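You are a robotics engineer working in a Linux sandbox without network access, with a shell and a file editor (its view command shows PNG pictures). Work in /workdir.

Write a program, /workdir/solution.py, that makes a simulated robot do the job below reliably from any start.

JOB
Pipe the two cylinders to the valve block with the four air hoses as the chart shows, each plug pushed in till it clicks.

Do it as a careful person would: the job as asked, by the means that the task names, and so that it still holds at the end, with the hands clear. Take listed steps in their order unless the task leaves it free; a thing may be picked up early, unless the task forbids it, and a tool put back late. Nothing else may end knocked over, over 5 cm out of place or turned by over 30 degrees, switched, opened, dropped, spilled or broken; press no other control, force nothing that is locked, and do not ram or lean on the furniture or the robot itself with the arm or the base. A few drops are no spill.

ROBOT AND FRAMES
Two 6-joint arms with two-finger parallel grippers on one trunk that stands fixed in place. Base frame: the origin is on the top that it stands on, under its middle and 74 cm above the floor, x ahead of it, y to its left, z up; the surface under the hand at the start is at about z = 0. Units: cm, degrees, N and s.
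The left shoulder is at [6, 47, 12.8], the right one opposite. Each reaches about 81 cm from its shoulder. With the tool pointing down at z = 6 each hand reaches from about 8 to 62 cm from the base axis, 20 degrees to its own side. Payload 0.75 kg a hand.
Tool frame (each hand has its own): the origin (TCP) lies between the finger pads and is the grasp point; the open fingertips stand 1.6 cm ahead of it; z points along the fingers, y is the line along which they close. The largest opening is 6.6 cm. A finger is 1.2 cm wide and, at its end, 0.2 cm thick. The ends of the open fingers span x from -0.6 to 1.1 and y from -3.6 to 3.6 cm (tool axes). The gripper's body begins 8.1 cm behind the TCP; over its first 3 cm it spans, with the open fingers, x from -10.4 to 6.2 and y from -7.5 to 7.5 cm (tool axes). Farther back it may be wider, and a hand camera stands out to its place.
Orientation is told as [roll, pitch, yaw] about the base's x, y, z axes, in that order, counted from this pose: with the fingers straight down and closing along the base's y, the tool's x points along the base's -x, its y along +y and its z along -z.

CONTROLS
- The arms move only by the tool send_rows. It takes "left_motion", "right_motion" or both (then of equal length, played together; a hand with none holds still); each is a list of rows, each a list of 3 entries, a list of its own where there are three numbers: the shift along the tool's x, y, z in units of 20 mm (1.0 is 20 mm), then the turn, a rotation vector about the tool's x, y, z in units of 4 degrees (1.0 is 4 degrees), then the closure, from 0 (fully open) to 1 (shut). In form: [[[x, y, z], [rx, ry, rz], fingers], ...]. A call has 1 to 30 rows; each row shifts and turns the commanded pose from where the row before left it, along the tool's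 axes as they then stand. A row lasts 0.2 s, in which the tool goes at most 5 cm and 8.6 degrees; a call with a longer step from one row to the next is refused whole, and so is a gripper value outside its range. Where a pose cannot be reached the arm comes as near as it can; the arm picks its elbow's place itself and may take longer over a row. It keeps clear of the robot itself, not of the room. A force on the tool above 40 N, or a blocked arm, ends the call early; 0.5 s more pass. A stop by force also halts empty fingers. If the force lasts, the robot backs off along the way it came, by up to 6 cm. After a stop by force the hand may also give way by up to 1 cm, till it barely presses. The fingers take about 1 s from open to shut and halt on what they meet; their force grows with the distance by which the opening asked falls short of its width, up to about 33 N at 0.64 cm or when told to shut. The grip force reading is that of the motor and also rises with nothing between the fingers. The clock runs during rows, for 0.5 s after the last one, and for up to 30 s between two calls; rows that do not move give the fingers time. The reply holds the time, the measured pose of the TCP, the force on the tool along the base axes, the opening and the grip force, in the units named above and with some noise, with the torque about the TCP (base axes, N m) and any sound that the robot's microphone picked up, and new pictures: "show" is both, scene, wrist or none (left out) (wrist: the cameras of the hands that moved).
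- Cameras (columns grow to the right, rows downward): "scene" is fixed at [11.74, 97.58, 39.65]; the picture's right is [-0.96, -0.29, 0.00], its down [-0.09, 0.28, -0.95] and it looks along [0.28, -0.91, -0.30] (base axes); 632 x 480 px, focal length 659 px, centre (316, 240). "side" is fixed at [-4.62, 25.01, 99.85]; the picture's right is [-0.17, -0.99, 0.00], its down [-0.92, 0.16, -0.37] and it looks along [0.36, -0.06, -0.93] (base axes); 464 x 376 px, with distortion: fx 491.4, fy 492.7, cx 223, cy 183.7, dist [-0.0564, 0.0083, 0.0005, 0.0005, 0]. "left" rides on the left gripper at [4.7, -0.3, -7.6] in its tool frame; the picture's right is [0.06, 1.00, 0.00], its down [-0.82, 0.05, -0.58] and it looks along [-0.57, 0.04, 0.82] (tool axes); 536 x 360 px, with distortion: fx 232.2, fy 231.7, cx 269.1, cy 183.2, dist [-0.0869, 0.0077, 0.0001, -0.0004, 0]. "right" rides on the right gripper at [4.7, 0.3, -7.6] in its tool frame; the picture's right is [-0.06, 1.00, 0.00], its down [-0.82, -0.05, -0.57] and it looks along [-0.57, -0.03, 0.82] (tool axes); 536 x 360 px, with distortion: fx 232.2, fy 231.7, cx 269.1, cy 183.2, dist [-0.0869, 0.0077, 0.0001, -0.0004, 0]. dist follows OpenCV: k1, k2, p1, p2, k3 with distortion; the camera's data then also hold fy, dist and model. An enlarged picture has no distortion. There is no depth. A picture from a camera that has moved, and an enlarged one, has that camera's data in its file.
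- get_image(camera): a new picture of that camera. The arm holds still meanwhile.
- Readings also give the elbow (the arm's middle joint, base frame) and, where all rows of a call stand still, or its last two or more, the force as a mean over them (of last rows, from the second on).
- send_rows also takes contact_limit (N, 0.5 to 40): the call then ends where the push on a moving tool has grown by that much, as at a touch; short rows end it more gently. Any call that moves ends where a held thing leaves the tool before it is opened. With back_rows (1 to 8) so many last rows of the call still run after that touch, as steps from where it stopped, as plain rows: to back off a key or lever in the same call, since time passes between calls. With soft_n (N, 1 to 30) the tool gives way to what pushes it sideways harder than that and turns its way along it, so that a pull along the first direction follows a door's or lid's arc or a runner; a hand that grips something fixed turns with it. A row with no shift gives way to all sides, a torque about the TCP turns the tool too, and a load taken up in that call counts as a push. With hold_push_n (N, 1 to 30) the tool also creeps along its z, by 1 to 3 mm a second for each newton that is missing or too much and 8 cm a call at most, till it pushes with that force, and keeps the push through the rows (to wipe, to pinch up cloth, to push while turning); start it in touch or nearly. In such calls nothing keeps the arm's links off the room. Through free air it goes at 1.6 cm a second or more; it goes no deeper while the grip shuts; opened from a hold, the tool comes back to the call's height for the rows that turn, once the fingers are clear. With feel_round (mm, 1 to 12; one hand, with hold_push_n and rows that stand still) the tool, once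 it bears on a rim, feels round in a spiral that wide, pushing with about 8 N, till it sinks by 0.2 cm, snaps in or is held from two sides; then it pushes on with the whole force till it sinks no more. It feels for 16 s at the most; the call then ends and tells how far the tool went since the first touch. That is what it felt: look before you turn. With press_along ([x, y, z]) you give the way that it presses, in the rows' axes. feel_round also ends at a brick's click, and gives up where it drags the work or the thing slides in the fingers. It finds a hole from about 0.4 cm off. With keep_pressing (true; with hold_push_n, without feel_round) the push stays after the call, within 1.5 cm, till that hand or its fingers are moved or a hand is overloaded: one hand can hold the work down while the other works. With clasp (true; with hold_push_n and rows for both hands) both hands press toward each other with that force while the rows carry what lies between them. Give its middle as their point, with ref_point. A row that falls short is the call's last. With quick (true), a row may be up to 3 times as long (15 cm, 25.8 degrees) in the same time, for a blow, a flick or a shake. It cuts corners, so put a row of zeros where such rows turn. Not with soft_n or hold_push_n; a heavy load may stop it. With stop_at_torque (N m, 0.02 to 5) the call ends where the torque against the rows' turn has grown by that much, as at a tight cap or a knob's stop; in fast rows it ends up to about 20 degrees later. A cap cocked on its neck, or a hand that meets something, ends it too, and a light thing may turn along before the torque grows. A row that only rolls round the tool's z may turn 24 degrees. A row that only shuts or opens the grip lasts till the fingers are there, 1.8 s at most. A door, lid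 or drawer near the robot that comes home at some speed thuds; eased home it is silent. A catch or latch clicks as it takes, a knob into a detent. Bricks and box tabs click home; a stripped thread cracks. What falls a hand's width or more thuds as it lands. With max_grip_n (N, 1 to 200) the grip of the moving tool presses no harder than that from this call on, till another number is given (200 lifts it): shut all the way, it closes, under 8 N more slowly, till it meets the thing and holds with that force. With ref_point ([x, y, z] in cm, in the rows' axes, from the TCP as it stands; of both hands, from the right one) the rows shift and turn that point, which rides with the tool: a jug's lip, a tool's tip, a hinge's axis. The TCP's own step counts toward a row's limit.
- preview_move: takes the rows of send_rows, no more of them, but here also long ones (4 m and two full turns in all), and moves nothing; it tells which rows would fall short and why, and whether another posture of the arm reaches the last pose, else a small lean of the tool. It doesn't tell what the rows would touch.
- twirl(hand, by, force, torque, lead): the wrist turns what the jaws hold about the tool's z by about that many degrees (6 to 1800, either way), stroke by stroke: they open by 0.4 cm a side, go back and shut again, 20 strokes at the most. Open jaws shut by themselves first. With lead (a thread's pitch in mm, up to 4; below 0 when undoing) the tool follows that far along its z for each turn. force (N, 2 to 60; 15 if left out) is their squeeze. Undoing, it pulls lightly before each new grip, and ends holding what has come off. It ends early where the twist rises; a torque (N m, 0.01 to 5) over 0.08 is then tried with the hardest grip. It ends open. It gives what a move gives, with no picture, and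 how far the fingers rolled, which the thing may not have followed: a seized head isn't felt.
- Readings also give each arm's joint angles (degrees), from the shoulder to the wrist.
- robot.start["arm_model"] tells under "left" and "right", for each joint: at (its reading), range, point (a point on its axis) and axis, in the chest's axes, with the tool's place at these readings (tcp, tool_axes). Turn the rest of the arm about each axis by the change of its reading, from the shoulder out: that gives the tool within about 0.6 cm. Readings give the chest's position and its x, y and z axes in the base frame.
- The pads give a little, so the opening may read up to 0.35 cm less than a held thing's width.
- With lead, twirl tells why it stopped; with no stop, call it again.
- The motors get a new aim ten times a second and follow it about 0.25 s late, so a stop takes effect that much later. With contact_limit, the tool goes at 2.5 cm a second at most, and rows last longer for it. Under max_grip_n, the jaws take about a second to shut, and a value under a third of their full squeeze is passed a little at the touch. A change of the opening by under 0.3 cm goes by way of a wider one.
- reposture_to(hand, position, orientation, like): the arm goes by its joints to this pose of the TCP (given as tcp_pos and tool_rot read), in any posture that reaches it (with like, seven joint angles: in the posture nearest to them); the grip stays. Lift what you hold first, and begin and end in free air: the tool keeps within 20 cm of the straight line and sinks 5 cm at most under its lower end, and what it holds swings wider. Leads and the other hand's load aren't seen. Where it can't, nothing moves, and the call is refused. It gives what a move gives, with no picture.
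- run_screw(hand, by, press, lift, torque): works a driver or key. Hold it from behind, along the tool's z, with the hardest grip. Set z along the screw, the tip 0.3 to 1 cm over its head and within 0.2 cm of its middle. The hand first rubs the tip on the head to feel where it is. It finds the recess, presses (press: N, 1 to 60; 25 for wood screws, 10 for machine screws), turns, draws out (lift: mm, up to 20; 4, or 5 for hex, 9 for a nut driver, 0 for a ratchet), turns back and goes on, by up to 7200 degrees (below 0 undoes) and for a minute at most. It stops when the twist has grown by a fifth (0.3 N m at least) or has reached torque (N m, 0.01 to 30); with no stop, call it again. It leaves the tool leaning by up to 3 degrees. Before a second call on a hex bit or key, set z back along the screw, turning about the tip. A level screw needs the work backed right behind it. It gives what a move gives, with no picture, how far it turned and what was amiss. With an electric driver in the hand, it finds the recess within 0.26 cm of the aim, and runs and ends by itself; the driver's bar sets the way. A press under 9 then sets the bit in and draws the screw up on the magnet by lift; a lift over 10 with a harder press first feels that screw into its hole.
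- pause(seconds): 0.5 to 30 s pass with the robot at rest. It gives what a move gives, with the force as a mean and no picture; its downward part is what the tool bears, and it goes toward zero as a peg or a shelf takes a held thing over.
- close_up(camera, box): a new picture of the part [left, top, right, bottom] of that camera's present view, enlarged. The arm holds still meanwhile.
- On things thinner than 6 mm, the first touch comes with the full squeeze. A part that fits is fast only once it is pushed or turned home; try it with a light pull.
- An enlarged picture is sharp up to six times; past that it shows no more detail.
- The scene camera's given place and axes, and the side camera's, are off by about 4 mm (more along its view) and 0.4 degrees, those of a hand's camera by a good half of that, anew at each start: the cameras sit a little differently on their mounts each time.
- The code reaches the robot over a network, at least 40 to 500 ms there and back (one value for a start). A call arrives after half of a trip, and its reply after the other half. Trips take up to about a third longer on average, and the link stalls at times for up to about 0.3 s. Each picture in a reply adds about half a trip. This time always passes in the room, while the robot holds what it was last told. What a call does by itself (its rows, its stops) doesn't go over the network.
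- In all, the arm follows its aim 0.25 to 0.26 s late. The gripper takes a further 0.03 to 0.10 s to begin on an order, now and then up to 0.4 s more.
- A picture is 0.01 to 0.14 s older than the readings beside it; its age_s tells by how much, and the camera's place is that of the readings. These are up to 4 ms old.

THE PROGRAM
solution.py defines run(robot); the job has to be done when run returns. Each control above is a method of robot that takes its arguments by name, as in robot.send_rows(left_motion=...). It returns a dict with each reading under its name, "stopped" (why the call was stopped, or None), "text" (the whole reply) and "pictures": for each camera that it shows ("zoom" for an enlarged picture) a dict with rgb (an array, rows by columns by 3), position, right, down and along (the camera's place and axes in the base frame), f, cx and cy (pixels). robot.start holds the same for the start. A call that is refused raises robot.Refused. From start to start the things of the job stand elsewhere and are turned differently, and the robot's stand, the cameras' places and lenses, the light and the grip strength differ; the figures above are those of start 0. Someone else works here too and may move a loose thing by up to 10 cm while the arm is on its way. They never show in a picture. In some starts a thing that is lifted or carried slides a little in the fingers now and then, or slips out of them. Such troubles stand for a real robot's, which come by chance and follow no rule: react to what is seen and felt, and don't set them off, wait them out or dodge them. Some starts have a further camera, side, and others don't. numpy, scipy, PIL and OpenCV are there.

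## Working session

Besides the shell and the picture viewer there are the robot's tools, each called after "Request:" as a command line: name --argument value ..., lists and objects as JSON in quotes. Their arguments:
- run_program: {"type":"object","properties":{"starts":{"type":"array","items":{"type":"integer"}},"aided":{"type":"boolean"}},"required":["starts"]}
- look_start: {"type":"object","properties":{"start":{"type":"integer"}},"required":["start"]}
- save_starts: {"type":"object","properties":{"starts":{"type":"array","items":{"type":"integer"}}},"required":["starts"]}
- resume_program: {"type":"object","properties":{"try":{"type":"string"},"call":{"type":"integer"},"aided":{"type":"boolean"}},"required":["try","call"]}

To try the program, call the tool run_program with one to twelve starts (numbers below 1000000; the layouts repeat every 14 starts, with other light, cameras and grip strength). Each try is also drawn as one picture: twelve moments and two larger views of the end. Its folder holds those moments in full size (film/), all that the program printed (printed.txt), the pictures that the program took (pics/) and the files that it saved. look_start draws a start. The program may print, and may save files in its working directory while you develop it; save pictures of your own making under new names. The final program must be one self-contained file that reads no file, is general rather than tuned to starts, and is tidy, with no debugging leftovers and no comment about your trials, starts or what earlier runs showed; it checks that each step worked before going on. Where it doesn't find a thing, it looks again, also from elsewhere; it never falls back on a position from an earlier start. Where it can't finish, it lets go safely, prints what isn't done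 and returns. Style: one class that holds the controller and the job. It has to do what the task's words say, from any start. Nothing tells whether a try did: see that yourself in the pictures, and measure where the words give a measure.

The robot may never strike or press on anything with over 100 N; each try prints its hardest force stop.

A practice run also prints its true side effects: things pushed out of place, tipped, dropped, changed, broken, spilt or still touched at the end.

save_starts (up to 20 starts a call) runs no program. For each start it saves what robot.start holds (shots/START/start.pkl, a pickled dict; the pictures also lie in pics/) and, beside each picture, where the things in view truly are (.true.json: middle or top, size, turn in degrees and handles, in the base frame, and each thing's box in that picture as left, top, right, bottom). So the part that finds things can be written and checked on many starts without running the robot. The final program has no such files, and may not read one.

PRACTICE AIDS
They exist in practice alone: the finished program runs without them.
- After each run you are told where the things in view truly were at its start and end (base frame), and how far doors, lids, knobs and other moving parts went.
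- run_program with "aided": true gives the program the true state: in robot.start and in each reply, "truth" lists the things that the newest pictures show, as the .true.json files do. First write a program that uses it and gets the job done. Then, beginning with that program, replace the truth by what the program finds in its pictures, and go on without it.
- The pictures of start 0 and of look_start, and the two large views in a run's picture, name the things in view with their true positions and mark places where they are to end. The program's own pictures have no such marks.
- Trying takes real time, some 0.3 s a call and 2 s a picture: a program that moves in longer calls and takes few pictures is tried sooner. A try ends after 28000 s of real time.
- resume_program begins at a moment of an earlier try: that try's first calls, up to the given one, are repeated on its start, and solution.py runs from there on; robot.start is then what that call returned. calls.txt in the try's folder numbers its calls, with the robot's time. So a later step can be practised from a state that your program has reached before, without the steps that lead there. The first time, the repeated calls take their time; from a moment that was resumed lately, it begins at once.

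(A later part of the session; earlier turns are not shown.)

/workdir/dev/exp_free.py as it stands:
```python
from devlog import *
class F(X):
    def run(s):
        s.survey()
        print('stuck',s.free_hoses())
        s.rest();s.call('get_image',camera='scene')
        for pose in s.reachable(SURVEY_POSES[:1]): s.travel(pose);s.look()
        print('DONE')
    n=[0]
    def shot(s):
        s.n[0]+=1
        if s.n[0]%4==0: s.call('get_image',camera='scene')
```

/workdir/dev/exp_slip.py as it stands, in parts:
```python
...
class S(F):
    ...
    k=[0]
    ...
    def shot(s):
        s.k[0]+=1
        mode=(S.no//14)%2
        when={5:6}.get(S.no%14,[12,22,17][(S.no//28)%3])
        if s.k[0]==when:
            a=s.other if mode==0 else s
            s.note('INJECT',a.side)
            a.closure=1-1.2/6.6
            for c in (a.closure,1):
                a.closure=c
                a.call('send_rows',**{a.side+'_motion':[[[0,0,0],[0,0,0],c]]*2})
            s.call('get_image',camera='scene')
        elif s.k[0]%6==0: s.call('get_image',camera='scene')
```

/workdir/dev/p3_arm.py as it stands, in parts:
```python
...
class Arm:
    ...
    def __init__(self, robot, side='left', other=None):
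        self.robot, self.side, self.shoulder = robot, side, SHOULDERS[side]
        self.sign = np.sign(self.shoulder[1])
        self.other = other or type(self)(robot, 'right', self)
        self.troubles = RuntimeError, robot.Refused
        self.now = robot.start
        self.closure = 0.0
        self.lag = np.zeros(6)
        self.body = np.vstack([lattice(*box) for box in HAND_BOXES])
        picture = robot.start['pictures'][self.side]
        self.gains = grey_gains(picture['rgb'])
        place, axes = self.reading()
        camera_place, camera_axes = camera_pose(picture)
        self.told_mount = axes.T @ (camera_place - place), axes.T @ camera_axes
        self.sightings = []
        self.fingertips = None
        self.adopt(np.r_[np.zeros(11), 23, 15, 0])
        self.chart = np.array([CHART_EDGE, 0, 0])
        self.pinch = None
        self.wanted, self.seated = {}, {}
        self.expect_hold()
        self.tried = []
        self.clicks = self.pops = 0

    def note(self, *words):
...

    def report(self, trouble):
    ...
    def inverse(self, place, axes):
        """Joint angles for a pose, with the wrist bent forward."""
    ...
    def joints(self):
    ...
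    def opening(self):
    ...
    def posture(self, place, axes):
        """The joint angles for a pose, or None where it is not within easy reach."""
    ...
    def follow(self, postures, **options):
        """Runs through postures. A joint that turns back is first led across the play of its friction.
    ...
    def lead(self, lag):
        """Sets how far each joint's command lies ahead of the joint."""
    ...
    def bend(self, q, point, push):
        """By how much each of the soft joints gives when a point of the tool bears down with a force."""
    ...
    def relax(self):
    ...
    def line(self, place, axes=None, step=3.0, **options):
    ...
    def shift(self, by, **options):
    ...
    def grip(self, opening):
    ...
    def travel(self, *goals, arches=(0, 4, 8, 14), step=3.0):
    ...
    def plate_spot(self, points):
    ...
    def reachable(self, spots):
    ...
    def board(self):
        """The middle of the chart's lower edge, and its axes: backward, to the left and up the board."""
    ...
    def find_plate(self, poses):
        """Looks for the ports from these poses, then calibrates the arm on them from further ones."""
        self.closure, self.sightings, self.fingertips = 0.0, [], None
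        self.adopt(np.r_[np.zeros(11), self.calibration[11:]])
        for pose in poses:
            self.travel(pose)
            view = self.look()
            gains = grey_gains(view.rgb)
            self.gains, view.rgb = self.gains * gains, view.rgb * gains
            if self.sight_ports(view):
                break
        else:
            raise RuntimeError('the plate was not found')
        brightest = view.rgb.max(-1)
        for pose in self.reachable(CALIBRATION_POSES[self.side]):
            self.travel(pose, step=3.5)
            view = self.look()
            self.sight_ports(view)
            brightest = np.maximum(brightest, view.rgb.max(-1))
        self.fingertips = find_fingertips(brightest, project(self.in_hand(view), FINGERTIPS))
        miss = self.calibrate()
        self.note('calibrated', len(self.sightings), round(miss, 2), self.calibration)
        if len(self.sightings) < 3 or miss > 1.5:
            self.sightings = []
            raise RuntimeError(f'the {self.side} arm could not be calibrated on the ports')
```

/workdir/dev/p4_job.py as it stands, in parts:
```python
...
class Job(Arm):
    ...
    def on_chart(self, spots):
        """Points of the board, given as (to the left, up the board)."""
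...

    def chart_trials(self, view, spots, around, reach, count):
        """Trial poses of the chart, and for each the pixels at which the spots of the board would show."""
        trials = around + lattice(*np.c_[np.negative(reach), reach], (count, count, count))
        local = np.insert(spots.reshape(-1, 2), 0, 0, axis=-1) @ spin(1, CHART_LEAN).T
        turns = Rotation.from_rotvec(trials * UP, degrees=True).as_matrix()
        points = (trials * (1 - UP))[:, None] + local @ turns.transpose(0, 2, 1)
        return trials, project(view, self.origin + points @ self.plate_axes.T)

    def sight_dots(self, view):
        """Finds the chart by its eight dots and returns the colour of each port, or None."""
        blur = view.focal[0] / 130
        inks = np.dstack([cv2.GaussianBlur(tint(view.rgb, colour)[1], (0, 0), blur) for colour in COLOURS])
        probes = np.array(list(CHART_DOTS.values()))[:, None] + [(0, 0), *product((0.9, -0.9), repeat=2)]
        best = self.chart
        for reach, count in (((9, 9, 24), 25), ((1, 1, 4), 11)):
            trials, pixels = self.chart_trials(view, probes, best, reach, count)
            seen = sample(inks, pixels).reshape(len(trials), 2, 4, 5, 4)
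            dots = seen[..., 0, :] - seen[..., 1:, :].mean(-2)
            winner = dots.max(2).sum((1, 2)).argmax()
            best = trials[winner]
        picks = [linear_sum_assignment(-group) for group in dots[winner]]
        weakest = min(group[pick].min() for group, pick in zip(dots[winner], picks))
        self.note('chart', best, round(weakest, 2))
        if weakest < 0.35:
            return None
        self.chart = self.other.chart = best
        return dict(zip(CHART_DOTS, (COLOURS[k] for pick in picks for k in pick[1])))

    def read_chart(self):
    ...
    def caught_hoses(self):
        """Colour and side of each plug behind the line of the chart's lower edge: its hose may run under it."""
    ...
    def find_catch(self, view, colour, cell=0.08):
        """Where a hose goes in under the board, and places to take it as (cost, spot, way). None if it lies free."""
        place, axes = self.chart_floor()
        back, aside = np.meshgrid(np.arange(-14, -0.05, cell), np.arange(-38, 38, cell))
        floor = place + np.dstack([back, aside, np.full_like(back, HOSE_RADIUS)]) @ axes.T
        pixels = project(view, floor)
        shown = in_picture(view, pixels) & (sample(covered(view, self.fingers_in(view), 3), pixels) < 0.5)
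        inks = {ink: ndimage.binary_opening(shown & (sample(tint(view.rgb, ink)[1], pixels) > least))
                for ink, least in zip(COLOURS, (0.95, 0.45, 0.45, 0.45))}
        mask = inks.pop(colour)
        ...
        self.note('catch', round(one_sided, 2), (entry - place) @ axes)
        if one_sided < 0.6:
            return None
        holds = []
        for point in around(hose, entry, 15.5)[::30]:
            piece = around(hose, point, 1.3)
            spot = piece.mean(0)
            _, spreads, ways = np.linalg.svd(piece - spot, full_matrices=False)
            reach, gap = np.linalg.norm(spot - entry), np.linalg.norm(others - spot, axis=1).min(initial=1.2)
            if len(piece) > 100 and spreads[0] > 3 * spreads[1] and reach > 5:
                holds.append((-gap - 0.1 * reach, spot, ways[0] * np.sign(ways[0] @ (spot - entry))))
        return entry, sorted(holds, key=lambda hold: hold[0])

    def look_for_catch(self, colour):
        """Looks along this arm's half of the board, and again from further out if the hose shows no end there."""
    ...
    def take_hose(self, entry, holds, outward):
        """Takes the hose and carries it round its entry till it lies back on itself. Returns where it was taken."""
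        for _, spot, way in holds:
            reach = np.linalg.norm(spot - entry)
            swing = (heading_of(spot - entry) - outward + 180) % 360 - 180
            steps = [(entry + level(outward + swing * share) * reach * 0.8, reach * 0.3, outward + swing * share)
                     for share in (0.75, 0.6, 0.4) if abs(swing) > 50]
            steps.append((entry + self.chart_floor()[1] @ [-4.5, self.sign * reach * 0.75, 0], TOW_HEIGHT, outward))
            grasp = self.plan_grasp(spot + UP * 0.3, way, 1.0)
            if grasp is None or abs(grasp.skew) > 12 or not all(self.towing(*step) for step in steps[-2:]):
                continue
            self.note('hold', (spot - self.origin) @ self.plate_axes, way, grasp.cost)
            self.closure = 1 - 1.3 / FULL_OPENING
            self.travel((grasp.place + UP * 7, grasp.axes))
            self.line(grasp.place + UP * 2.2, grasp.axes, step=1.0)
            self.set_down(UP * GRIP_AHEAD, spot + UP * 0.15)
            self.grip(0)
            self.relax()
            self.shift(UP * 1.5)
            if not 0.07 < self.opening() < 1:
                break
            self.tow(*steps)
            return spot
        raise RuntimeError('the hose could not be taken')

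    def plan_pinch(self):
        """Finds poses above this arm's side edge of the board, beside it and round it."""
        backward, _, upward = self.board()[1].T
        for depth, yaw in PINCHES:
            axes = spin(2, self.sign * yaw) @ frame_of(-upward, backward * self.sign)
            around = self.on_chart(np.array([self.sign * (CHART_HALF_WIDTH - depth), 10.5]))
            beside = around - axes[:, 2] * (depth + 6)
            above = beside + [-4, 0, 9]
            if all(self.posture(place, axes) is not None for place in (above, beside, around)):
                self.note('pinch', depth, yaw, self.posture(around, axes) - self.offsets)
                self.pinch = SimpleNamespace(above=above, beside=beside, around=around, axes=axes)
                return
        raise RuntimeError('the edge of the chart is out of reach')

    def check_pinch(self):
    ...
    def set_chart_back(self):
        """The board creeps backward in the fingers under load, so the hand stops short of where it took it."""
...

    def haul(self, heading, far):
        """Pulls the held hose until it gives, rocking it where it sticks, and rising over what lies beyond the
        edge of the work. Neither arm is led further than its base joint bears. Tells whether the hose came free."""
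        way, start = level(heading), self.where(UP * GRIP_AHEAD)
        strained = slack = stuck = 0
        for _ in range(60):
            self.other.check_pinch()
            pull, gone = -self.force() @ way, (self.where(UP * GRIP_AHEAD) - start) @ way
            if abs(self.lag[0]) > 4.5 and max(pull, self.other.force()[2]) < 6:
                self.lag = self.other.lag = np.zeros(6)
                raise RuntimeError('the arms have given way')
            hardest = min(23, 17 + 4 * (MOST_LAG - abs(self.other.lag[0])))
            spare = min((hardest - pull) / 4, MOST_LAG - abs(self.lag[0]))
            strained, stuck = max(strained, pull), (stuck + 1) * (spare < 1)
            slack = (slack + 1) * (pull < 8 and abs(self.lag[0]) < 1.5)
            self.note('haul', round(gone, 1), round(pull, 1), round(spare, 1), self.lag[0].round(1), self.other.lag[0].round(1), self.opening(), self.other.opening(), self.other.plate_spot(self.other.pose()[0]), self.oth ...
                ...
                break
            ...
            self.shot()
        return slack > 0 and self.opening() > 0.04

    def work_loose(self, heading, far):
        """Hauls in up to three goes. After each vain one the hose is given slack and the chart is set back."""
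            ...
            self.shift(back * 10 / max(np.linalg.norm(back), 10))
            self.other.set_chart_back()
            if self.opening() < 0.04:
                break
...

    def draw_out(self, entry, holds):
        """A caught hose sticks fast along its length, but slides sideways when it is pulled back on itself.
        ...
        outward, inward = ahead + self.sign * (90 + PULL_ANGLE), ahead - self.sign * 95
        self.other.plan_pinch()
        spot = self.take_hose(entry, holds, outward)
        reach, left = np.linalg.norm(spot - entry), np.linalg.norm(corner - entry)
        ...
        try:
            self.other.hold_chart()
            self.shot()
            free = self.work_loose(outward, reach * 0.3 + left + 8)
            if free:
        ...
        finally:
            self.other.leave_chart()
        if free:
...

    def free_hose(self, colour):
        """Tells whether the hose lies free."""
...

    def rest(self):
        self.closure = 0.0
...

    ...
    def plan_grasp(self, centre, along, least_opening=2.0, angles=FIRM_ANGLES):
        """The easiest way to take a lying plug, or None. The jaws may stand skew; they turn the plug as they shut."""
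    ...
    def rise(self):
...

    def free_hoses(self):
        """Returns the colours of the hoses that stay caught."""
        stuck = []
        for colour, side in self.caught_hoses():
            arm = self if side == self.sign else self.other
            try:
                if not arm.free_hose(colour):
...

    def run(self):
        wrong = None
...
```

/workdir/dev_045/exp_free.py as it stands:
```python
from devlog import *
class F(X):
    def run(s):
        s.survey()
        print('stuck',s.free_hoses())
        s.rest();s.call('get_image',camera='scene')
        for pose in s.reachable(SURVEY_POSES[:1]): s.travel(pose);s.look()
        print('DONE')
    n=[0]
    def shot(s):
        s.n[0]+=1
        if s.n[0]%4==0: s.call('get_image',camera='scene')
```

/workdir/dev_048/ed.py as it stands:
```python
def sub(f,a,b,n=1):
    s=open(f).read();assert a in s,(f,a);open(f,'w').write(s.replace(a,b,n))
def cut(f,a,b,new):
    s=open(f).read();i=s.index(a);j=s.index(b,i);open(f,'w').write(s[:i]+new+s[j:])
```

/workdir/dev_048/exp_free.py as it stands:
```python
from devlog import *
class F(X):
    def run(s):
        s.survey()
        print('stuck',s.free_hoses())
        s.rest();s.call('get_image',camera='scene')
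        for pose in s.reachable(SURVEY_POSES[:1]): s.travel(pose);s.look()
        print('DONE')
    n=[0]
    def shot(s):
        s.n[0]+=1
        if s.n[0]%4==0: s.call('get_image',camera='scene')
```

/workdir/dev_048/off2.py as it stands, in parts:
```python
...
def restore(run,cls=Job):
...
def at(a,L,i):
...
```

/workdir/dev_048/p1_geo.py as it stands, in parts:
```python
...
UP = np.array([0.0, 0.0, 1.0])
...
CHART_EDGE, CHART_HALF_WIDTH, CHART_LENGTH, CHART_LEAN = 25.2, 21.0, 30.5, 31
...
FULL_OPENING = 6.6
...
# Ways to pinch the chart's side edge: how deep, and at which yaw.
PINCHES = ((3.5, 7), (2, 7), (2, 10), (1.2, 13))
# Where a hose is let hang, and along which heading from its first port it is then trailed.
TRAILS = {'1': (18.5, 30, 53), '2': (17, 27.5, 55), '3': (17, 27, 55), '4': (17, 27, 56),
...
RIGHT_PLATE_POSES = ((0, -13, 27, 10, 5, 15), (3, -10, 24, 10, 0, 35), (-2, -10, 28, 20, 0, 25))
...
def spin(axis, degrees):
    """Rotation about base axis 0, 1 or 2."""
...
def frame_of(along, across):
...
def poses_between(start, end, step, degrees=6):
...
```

```bash
cd /workdir/dev; cat > /tmp/e61.py <<'E'
from ed import *
f='p4_job.py'
cut(f,"    def plan_pinch(self):","    def haul(self",'''    def plan_pinch(self, ways):
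        """Finds poses above this arm's side edge of the board, beside it and round it."""
        backward, _, upward = self.board()[1].T
        for depth, yaw in ways:
            axes = spin(2, self.sign * yaw) @ frame_of(-upward, backward * self.sign)
            around = self.on_chart(np.array([self.sign * (CHART_HALF_WIDTH - depth), 10.5]))
            beside = around - axes[:, 2] * (depth + 6)
            above = beside + [-4, 0, 9]
            if all(self.posture(place, axes) is not None for place in (above, beside, around)):
                self.note('pinch', depth, yaw, self.posture(around, axes) - self.offsets)
                return SimpleNamespace(above=above, beside=beside, around=around, axes=axes)
        raise RuntimeError('the edge of the chart is out of reach')

    def holds_chart(self):
        """A hold that has once slid down the board counts as lost."""
        if self.opening() < 0.12 or self.pose()[0][2] < self.pinch_height - 0.8:
            self.pinch_height = np.inf
        return self.pinch_height < np.inf

    def hold_chart(self, pinch):
        self.closure, self.pinch_height = 0.0, np.inf
        self.travel((pinch.above, pinch.axes))
        for place in (pinch.beside, pinch.around):
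            self.line(place, pinch.axes, step=1.5)
        self.grip(0)
        self.pinch_height = self.pose()[0][2]
        if not self.holds_chart():
            raise RuntimeError('the chart could not be held')

    def brace_chart(self):
        """Holds the chart down, so that the table takes a share of the pull, and leans outward on it."""
        self.lead(self.bend(self.joints(), np.zeros(3), 18) + [-3.5 * self.sign, 0, 0, 0, 0, 0])

    def slide_chart(self, pinch, short):
        self.relax()
        goal = np.r_[pinch.around[:2] - [short, 0], self.pose()[0][2]], pinch.axes
        for pose in poses_between(self.pose(), goal, 2):
            if self.holds_chart():
                self.follow([self.inverse(*pose)])
        self.relax()

    def leave_chart(self, pinch, short):
        with suppress(*self.troubles):
            self.slide_chart(pinch, short)
        self.grip(FULL_OPENING)
        self.line(pinch.beside, pinch.axes, step=1.5)
        self.travel((pinch.above, pinch.axes))
        self.rest()

    def restore_chart(self, home, allowed):
        """Looks where the chart stands and, if it was dragged along, slides it home by its side edge."""
        self.read_chart()
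        for _ in range(3):
            off = self.chart - home
            if np.hypot(*off[:2]) + 0.17 * abs(off[2]) < allowed:
                break
            pinch = self.plan_pinch([SQUARE_PINCH, *PINCHES])
            try:
                self.hold_chart(pinch)
                self.chart = home
                pinch = self.plan_pinch([SQUARE_PINCH, *PINCHES])
            except self.troubles as trouble:
                self.report(trouble)
            self.leave_chart(pinch, 0)
            self.read_chart()

''')
sub(f,"""            self.other.check_pinch()
""","""            if not self.other.holds_chart():
                raise RuntimeError('the chart has slipped in the fingers')
""")
sub(f,"def work_loose(self, heading, far):","def work_loose(self, heading, far, pinch):")
sub(f,"""            self.other.set_chart_back()
            if self.opening() < 0.04:""","""            self.other.slide_chart(pinch, CHART_CREEP)
            if self.opening() < 0.04 or not self.other.holds_chart():""")
sub(f,"        self.other.plan_pinch()\n","        pinch = self.other.plan_pinch(PINCHES)\n")
sub(f,"self.other.hold_chart()","self.other.hold_chart(pinch)")
sub(f,"reach * 0.3 + left + 8)","reach * 0.3 + left + 8, pinch)")
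sub(f,"self.other.leave_chart()","self.other.leave_chart(pinch, CHART_CREEP)")
cut(f,"    def free_hose(self, colour):","    def rest(self)",'''    def try_freeing(self, colour):
        """One go at a hose. Tells whether it came free, or None if it is not caught."""
        self.other.rest()
        if not self.sightings:
            self.find_plate(self.reachable(RIGHT_PLATE_POSES))
        catch, free = self.look_for_catch(colour), False
        if catch is None:
            return None
        try:
            free = self.draw_out(*catch)
        except self.troubles as trouble:
            self.report(trouble)
            self.relax()
        self.grip(2)
        self.shift(UP * 8)
        return free

    def free_hose(self, colour, arm):
        """Lets an arm work at a hose, and sees that the chart keeps its place. Tells whether the hose lies free."""
        home = self.chart
        for _ in range(6):
            try:
                free = arm.try_freeing(colour)
            finally:
                self.other.rest()
            if free is not None:
                self.restore_chart(home, 4 if free else 2)
            if free is not False:
                return True
        return False

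''')
cut(f,"    def free_hoses(self):","    def run(self)",'''    def free_hoses(self):
        """Returns the colours of the hoses that stay caught."""
        return [colour for colour, side in self.caught_hoses()
                if not self.free_hose(colour, self if side == self.sign else self.other)]

''')
sub(f,"        return slack > 0 and self.opening() > 0.04","        return slack > 0 and self.opening() > 0.04 and self.other.holds_chart()")
sub('p3_arm.py',"        self.pinch = None\n","        self.pinch_height = np.inf\n")
sub('p1_geo.py',"PINCHES = ((3.5, 7), (2, 7), (2, 10), (1.2, 13))\n","SQUARE_PINCH, PINCHES = (3.5, 0), ((3.5, 7), (2, 7), (2, 10), (1.2, 13))\nCHART_CREEP = 1.5  # how far the board creeps backward in the fingers under load\n")
sub(f,"""            reach, gap = np.linalg.norm(spot - entry), np.linalg.norm(others - spot, axis=1).min(initial=1.2)
            if len(piece) > 100 and spreads[0] > 3 * spreads[1] and reach > 5:
                holds.append((-gap - 0.1 * reach, spot, ways[0] * np.sign(ways[0] @ (spot - entry))))""",
"""            reach, gap = np.linalg.norm(spot - entry), np.linalg.norm(others - spot, axis=1).min(initial=2)
            if len(piece) > 100 and spreads[0] > 3 * spreads[1] and reach > 5:
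                holds.append((-min(gap, 1.2) - 0.1 * reach, spot, ways[0] * np.sign(ways[0] @ (spot - entry)), gap))""")
sub(f,'''"""Where a hose goes in under the board, and places to take it as (cost, spot, way). None if it lies free."""''','''"""Where a hose goes in under the board, and holds on it as (cost, spot, way, gap). None if it lies free."""''')
sub(f,"for _, spot, way in holds:","for _, spot, way, gap in holds:")
sub(f,"""            grasp = self.plan_grasp(spot + UP * 0.3, way, 1.0)
            if grasp is None""","""            grasps = filter(None, (self.plan_grasp(spot + UP * 0.3, way, wide) for wide in (max(2 * gap - 1.4, 1), 1)))
            grasp = min(grasps, key=lambda grasp: grasp.cost - 0.3 * grasp.opening, default=None)
            if grasp is None""")
sub(f,"self.closure = 1 - 1.3 / FULL_OPENING","self.closure = 1 - (grasp.opening + 0.3) / FULL_OPENING")
sub(f,"way, grasp.cost)","way, grasp.cost, grasp.opening)")
sub(f,"def chart_trials(self, view, spots, around, reach, count):","def chart_trials(self, view, spots, around, reach, counts):")
sub(f,"(count, count, count))","np.broadcast_to(counts, 3))")
sub(f,"""for reach, count in (((9, 9, 24), 25), ((1, 1, 4), 11)):
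            trials, pixels = self.chart_trials(view, probes, best, reach, count)""","""for reach, counts in (((10.5, 15, 24), (29, 41, 25)), ((1, 1, 4), 11)):
            trials, pixels = self.chart_trials(view, probes, best, reach, counts)""")
sub(f,"""            self.travel(pose)
            colours = self.sight_dots""","""            self.closure = 0.0
            self.travel(*self.rise(), pose)
            colours = self.sight_dots""")
E
PYTHONPATH=. python /tmp/e61.py; grep -n "def lattice" -A6 p1_geo.py; python -c "import exp_slip"; grep -h "> traced" ../runs/04[3-9]*/trace.txt | awk '{print $NF}' | sort -n | awk '{printf "%s ",$1}' | cut -c1-600
python - <<'E'
from off2 import *
import time
for run in ('050_start10','050_start60'):
    a,L=restore(run)
    for ch in ([25.2,0,0],[25,5,4],[27,9,-5],[22,15,0],[25,-5,5]):
        a.chart=np.array(ch,float)
        a.note=lambda *w,**k:print(ch,*w)
        try:
            p=a.plan_pinch([SQUARE_PINCH,*PINCHES]); 
            body=p.around+a.body@p.axes.T; print('   body',a.plate_spot(body).min(0),a.plate_spot(body).max(0))
        except RuntimeError as e: print(ch,e)
a,L=restore('050_start66')
for i in (97,99,101,103):
    v=at(a,L,i);a.chart=np.array([25.2,0,0]);a.note=print;t=time.time();print(a.sight_dots(v),time.time()-t)
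E
```

```text
154:def lattice(x, y, z, counts):
155-    spans = [np.linspace(*span, n) for span, n in zip((x, y, z), counts)]
156-    return np.array(np.meshgrid(*spans)).reshape(3, -1).T
157-
158-
159-def turned(profile):
160-    """Points on the surface of a turned part."""
0.3 0.8 1.2 2.7 4.1 4.2 5.0 5.1 6.7 6.7 7.7 7.7 7.8 7.8 7.8 7.8 7.9 7.9 8.2 8.2 8.5 8.5 9.1 9.3 9.3 9.3 9.3 9.3 9.5 9.5 9.5 9.5 9.5 9.5 9.6 9.6 9.6 9.6 9.7 9.7 9.7 9.8 9.8 9.8 9.8 9.9 9.9 9.9 9.9 9.9 10.1 10.1 10.1 10.1 10.1 10.2 10.2 10.2 10.2 10.2 10.2 10.2 10.4 10.4 10.5 10.5 10.6 10.6 10.6 10.6 10.6 10.6 10.8 10.8 10.8 10.8 11.0 11.0 11.1 11.1 11.1 11.1 11.2 11.2 11.2 11.2 11.4 11.4 11.4 11.4 11.5 11.5 11.6 11.6 11.6 11.7 11.7 11.7 11.8 11.8 11.9 12.0 12.0 12.0 12.1 12.1 12.1 12.1 12.1 12.1 12.2 12.2 12.2 12.2 12.2 12.3 12.3 12.3 12.3 12.3 12.3 12.3 12.3 12.3 12.3 12.3 12.3 12.5 12.5 12.6 
[25.2, 0, 0] pinch 3.5 0 [ -6.73  57.38  61.83  89.86  99.43 -90.68]
   body [22.94 25.    3.07] [38.17 38.5  19.1 ]
[25, 5, 4] pinch 3.5 0 [-12.76  53.44  70.1   88.37 100.89 -95.14]
   body [20.77 30.02  3.07] [36.15 44.06 19.1 ]
[27, 9, -5] the edge of the chart is out of reach
[22, 15, 0] pinch 3.5 7 [-23.6   53.68  69.61  83.95 107.41 -95.62]
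   body [18.48 39.43  3.07] [33.93 53.83 19.1 ]
[25, -5, 5] pinch 3.5 0 [ -1.89  50.42  76.52  95.17  91.16 -98.37]
   body [20.29 20.01  3.07] [35.69 34.17 19.1 ]
[25.2, 0, 0] pinch 3.5 0 [ -7.59  45.87  86.74  87.94  93.66 -99.68]
   body [22.94 25.    3.07] [38.17 38.5  19.1 ]
[25, 5, 4] pinch 3.5 0 [ -14.57   43.33   92.27   85.53   95.49 -102.89]
   body [20.77 30.02  3.07] [36.15 44.06 19.1 ]
[27, 9, -5] pinch 3.5 0 [-15.78  56.86  63.35  82.14 105.83 -88.65]
   body [26.98 33.37  3.07] [42.39 47.23 19.1 ]
[22, 15, 0] pinch 3.5 0 [ -25.83   47.35   83.53   75.52  107.31 -100.56]
   body [19.74 40.    3.07] [34.97 53.5  19.1 ]
[25, -5, 5] pinch 3.5 0 [  -2.06   40.83   97.78   95.38   86.23 -105.55]
   body [20.29 20.01  3.07] [35.69 34.17 19.1 ]
chart [20.15 15.2   1.2 ] 0.9
{'1': 'blue', '2': 'yellow', '3': 'red', '4': 'black', 'LID DOWN': 'blue', 'LID UP': 'red', 'LIFT DOWN': 'black', 'LIFT UP': 'yellow'} 0.3946657180786133
chart [20.1 15.4  1.2] 0.83
{'1': 'blue', '2': 'yellow', '3': 'red', '4': 'black', 'LID DOWN': 'blue', 'LID UP': 'red', 'LIFT DOWN': 'black', 'LIFT UP': 'yellow'} 0.21837997436523438
chart [20.3 15.2  1.6] 0.76
{'1': 'blue', '2': 'yellow', '3': 'red', '4': 'black', 'LID DOWN': 'blue', 'LID UP': 'red', 'LIFT DOWN': 'black', 'LIFT UP': 'yellow'} 0.23435568809509277
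chart [20.3 15.2  1.2] 0.79
{'1': 'blue', '2': 'yellow', '3': 'red', '4': 'black', 'LID DOWN': 'blue', 'LID UP': 'red', 'LIFT DOWN': 'black', 'LIFT UP': 'yellow'} 0.2086787223815918
```

```bash
cd /workdir/dev; sed -i 's|a.closure=1-1.2/6.6|a.closure=1-(4.5 if S.no in (10,66,60,5,94) else 1.2)/6.6|' exp_slip.py; cat exp_slip.py | grep closure
```

```text
            a.closure=1-(4.5 if S.no in (10,66,60,5,94) else 1.2)/6.6
            for c in (a.closure,1):
                a.closure=c
```

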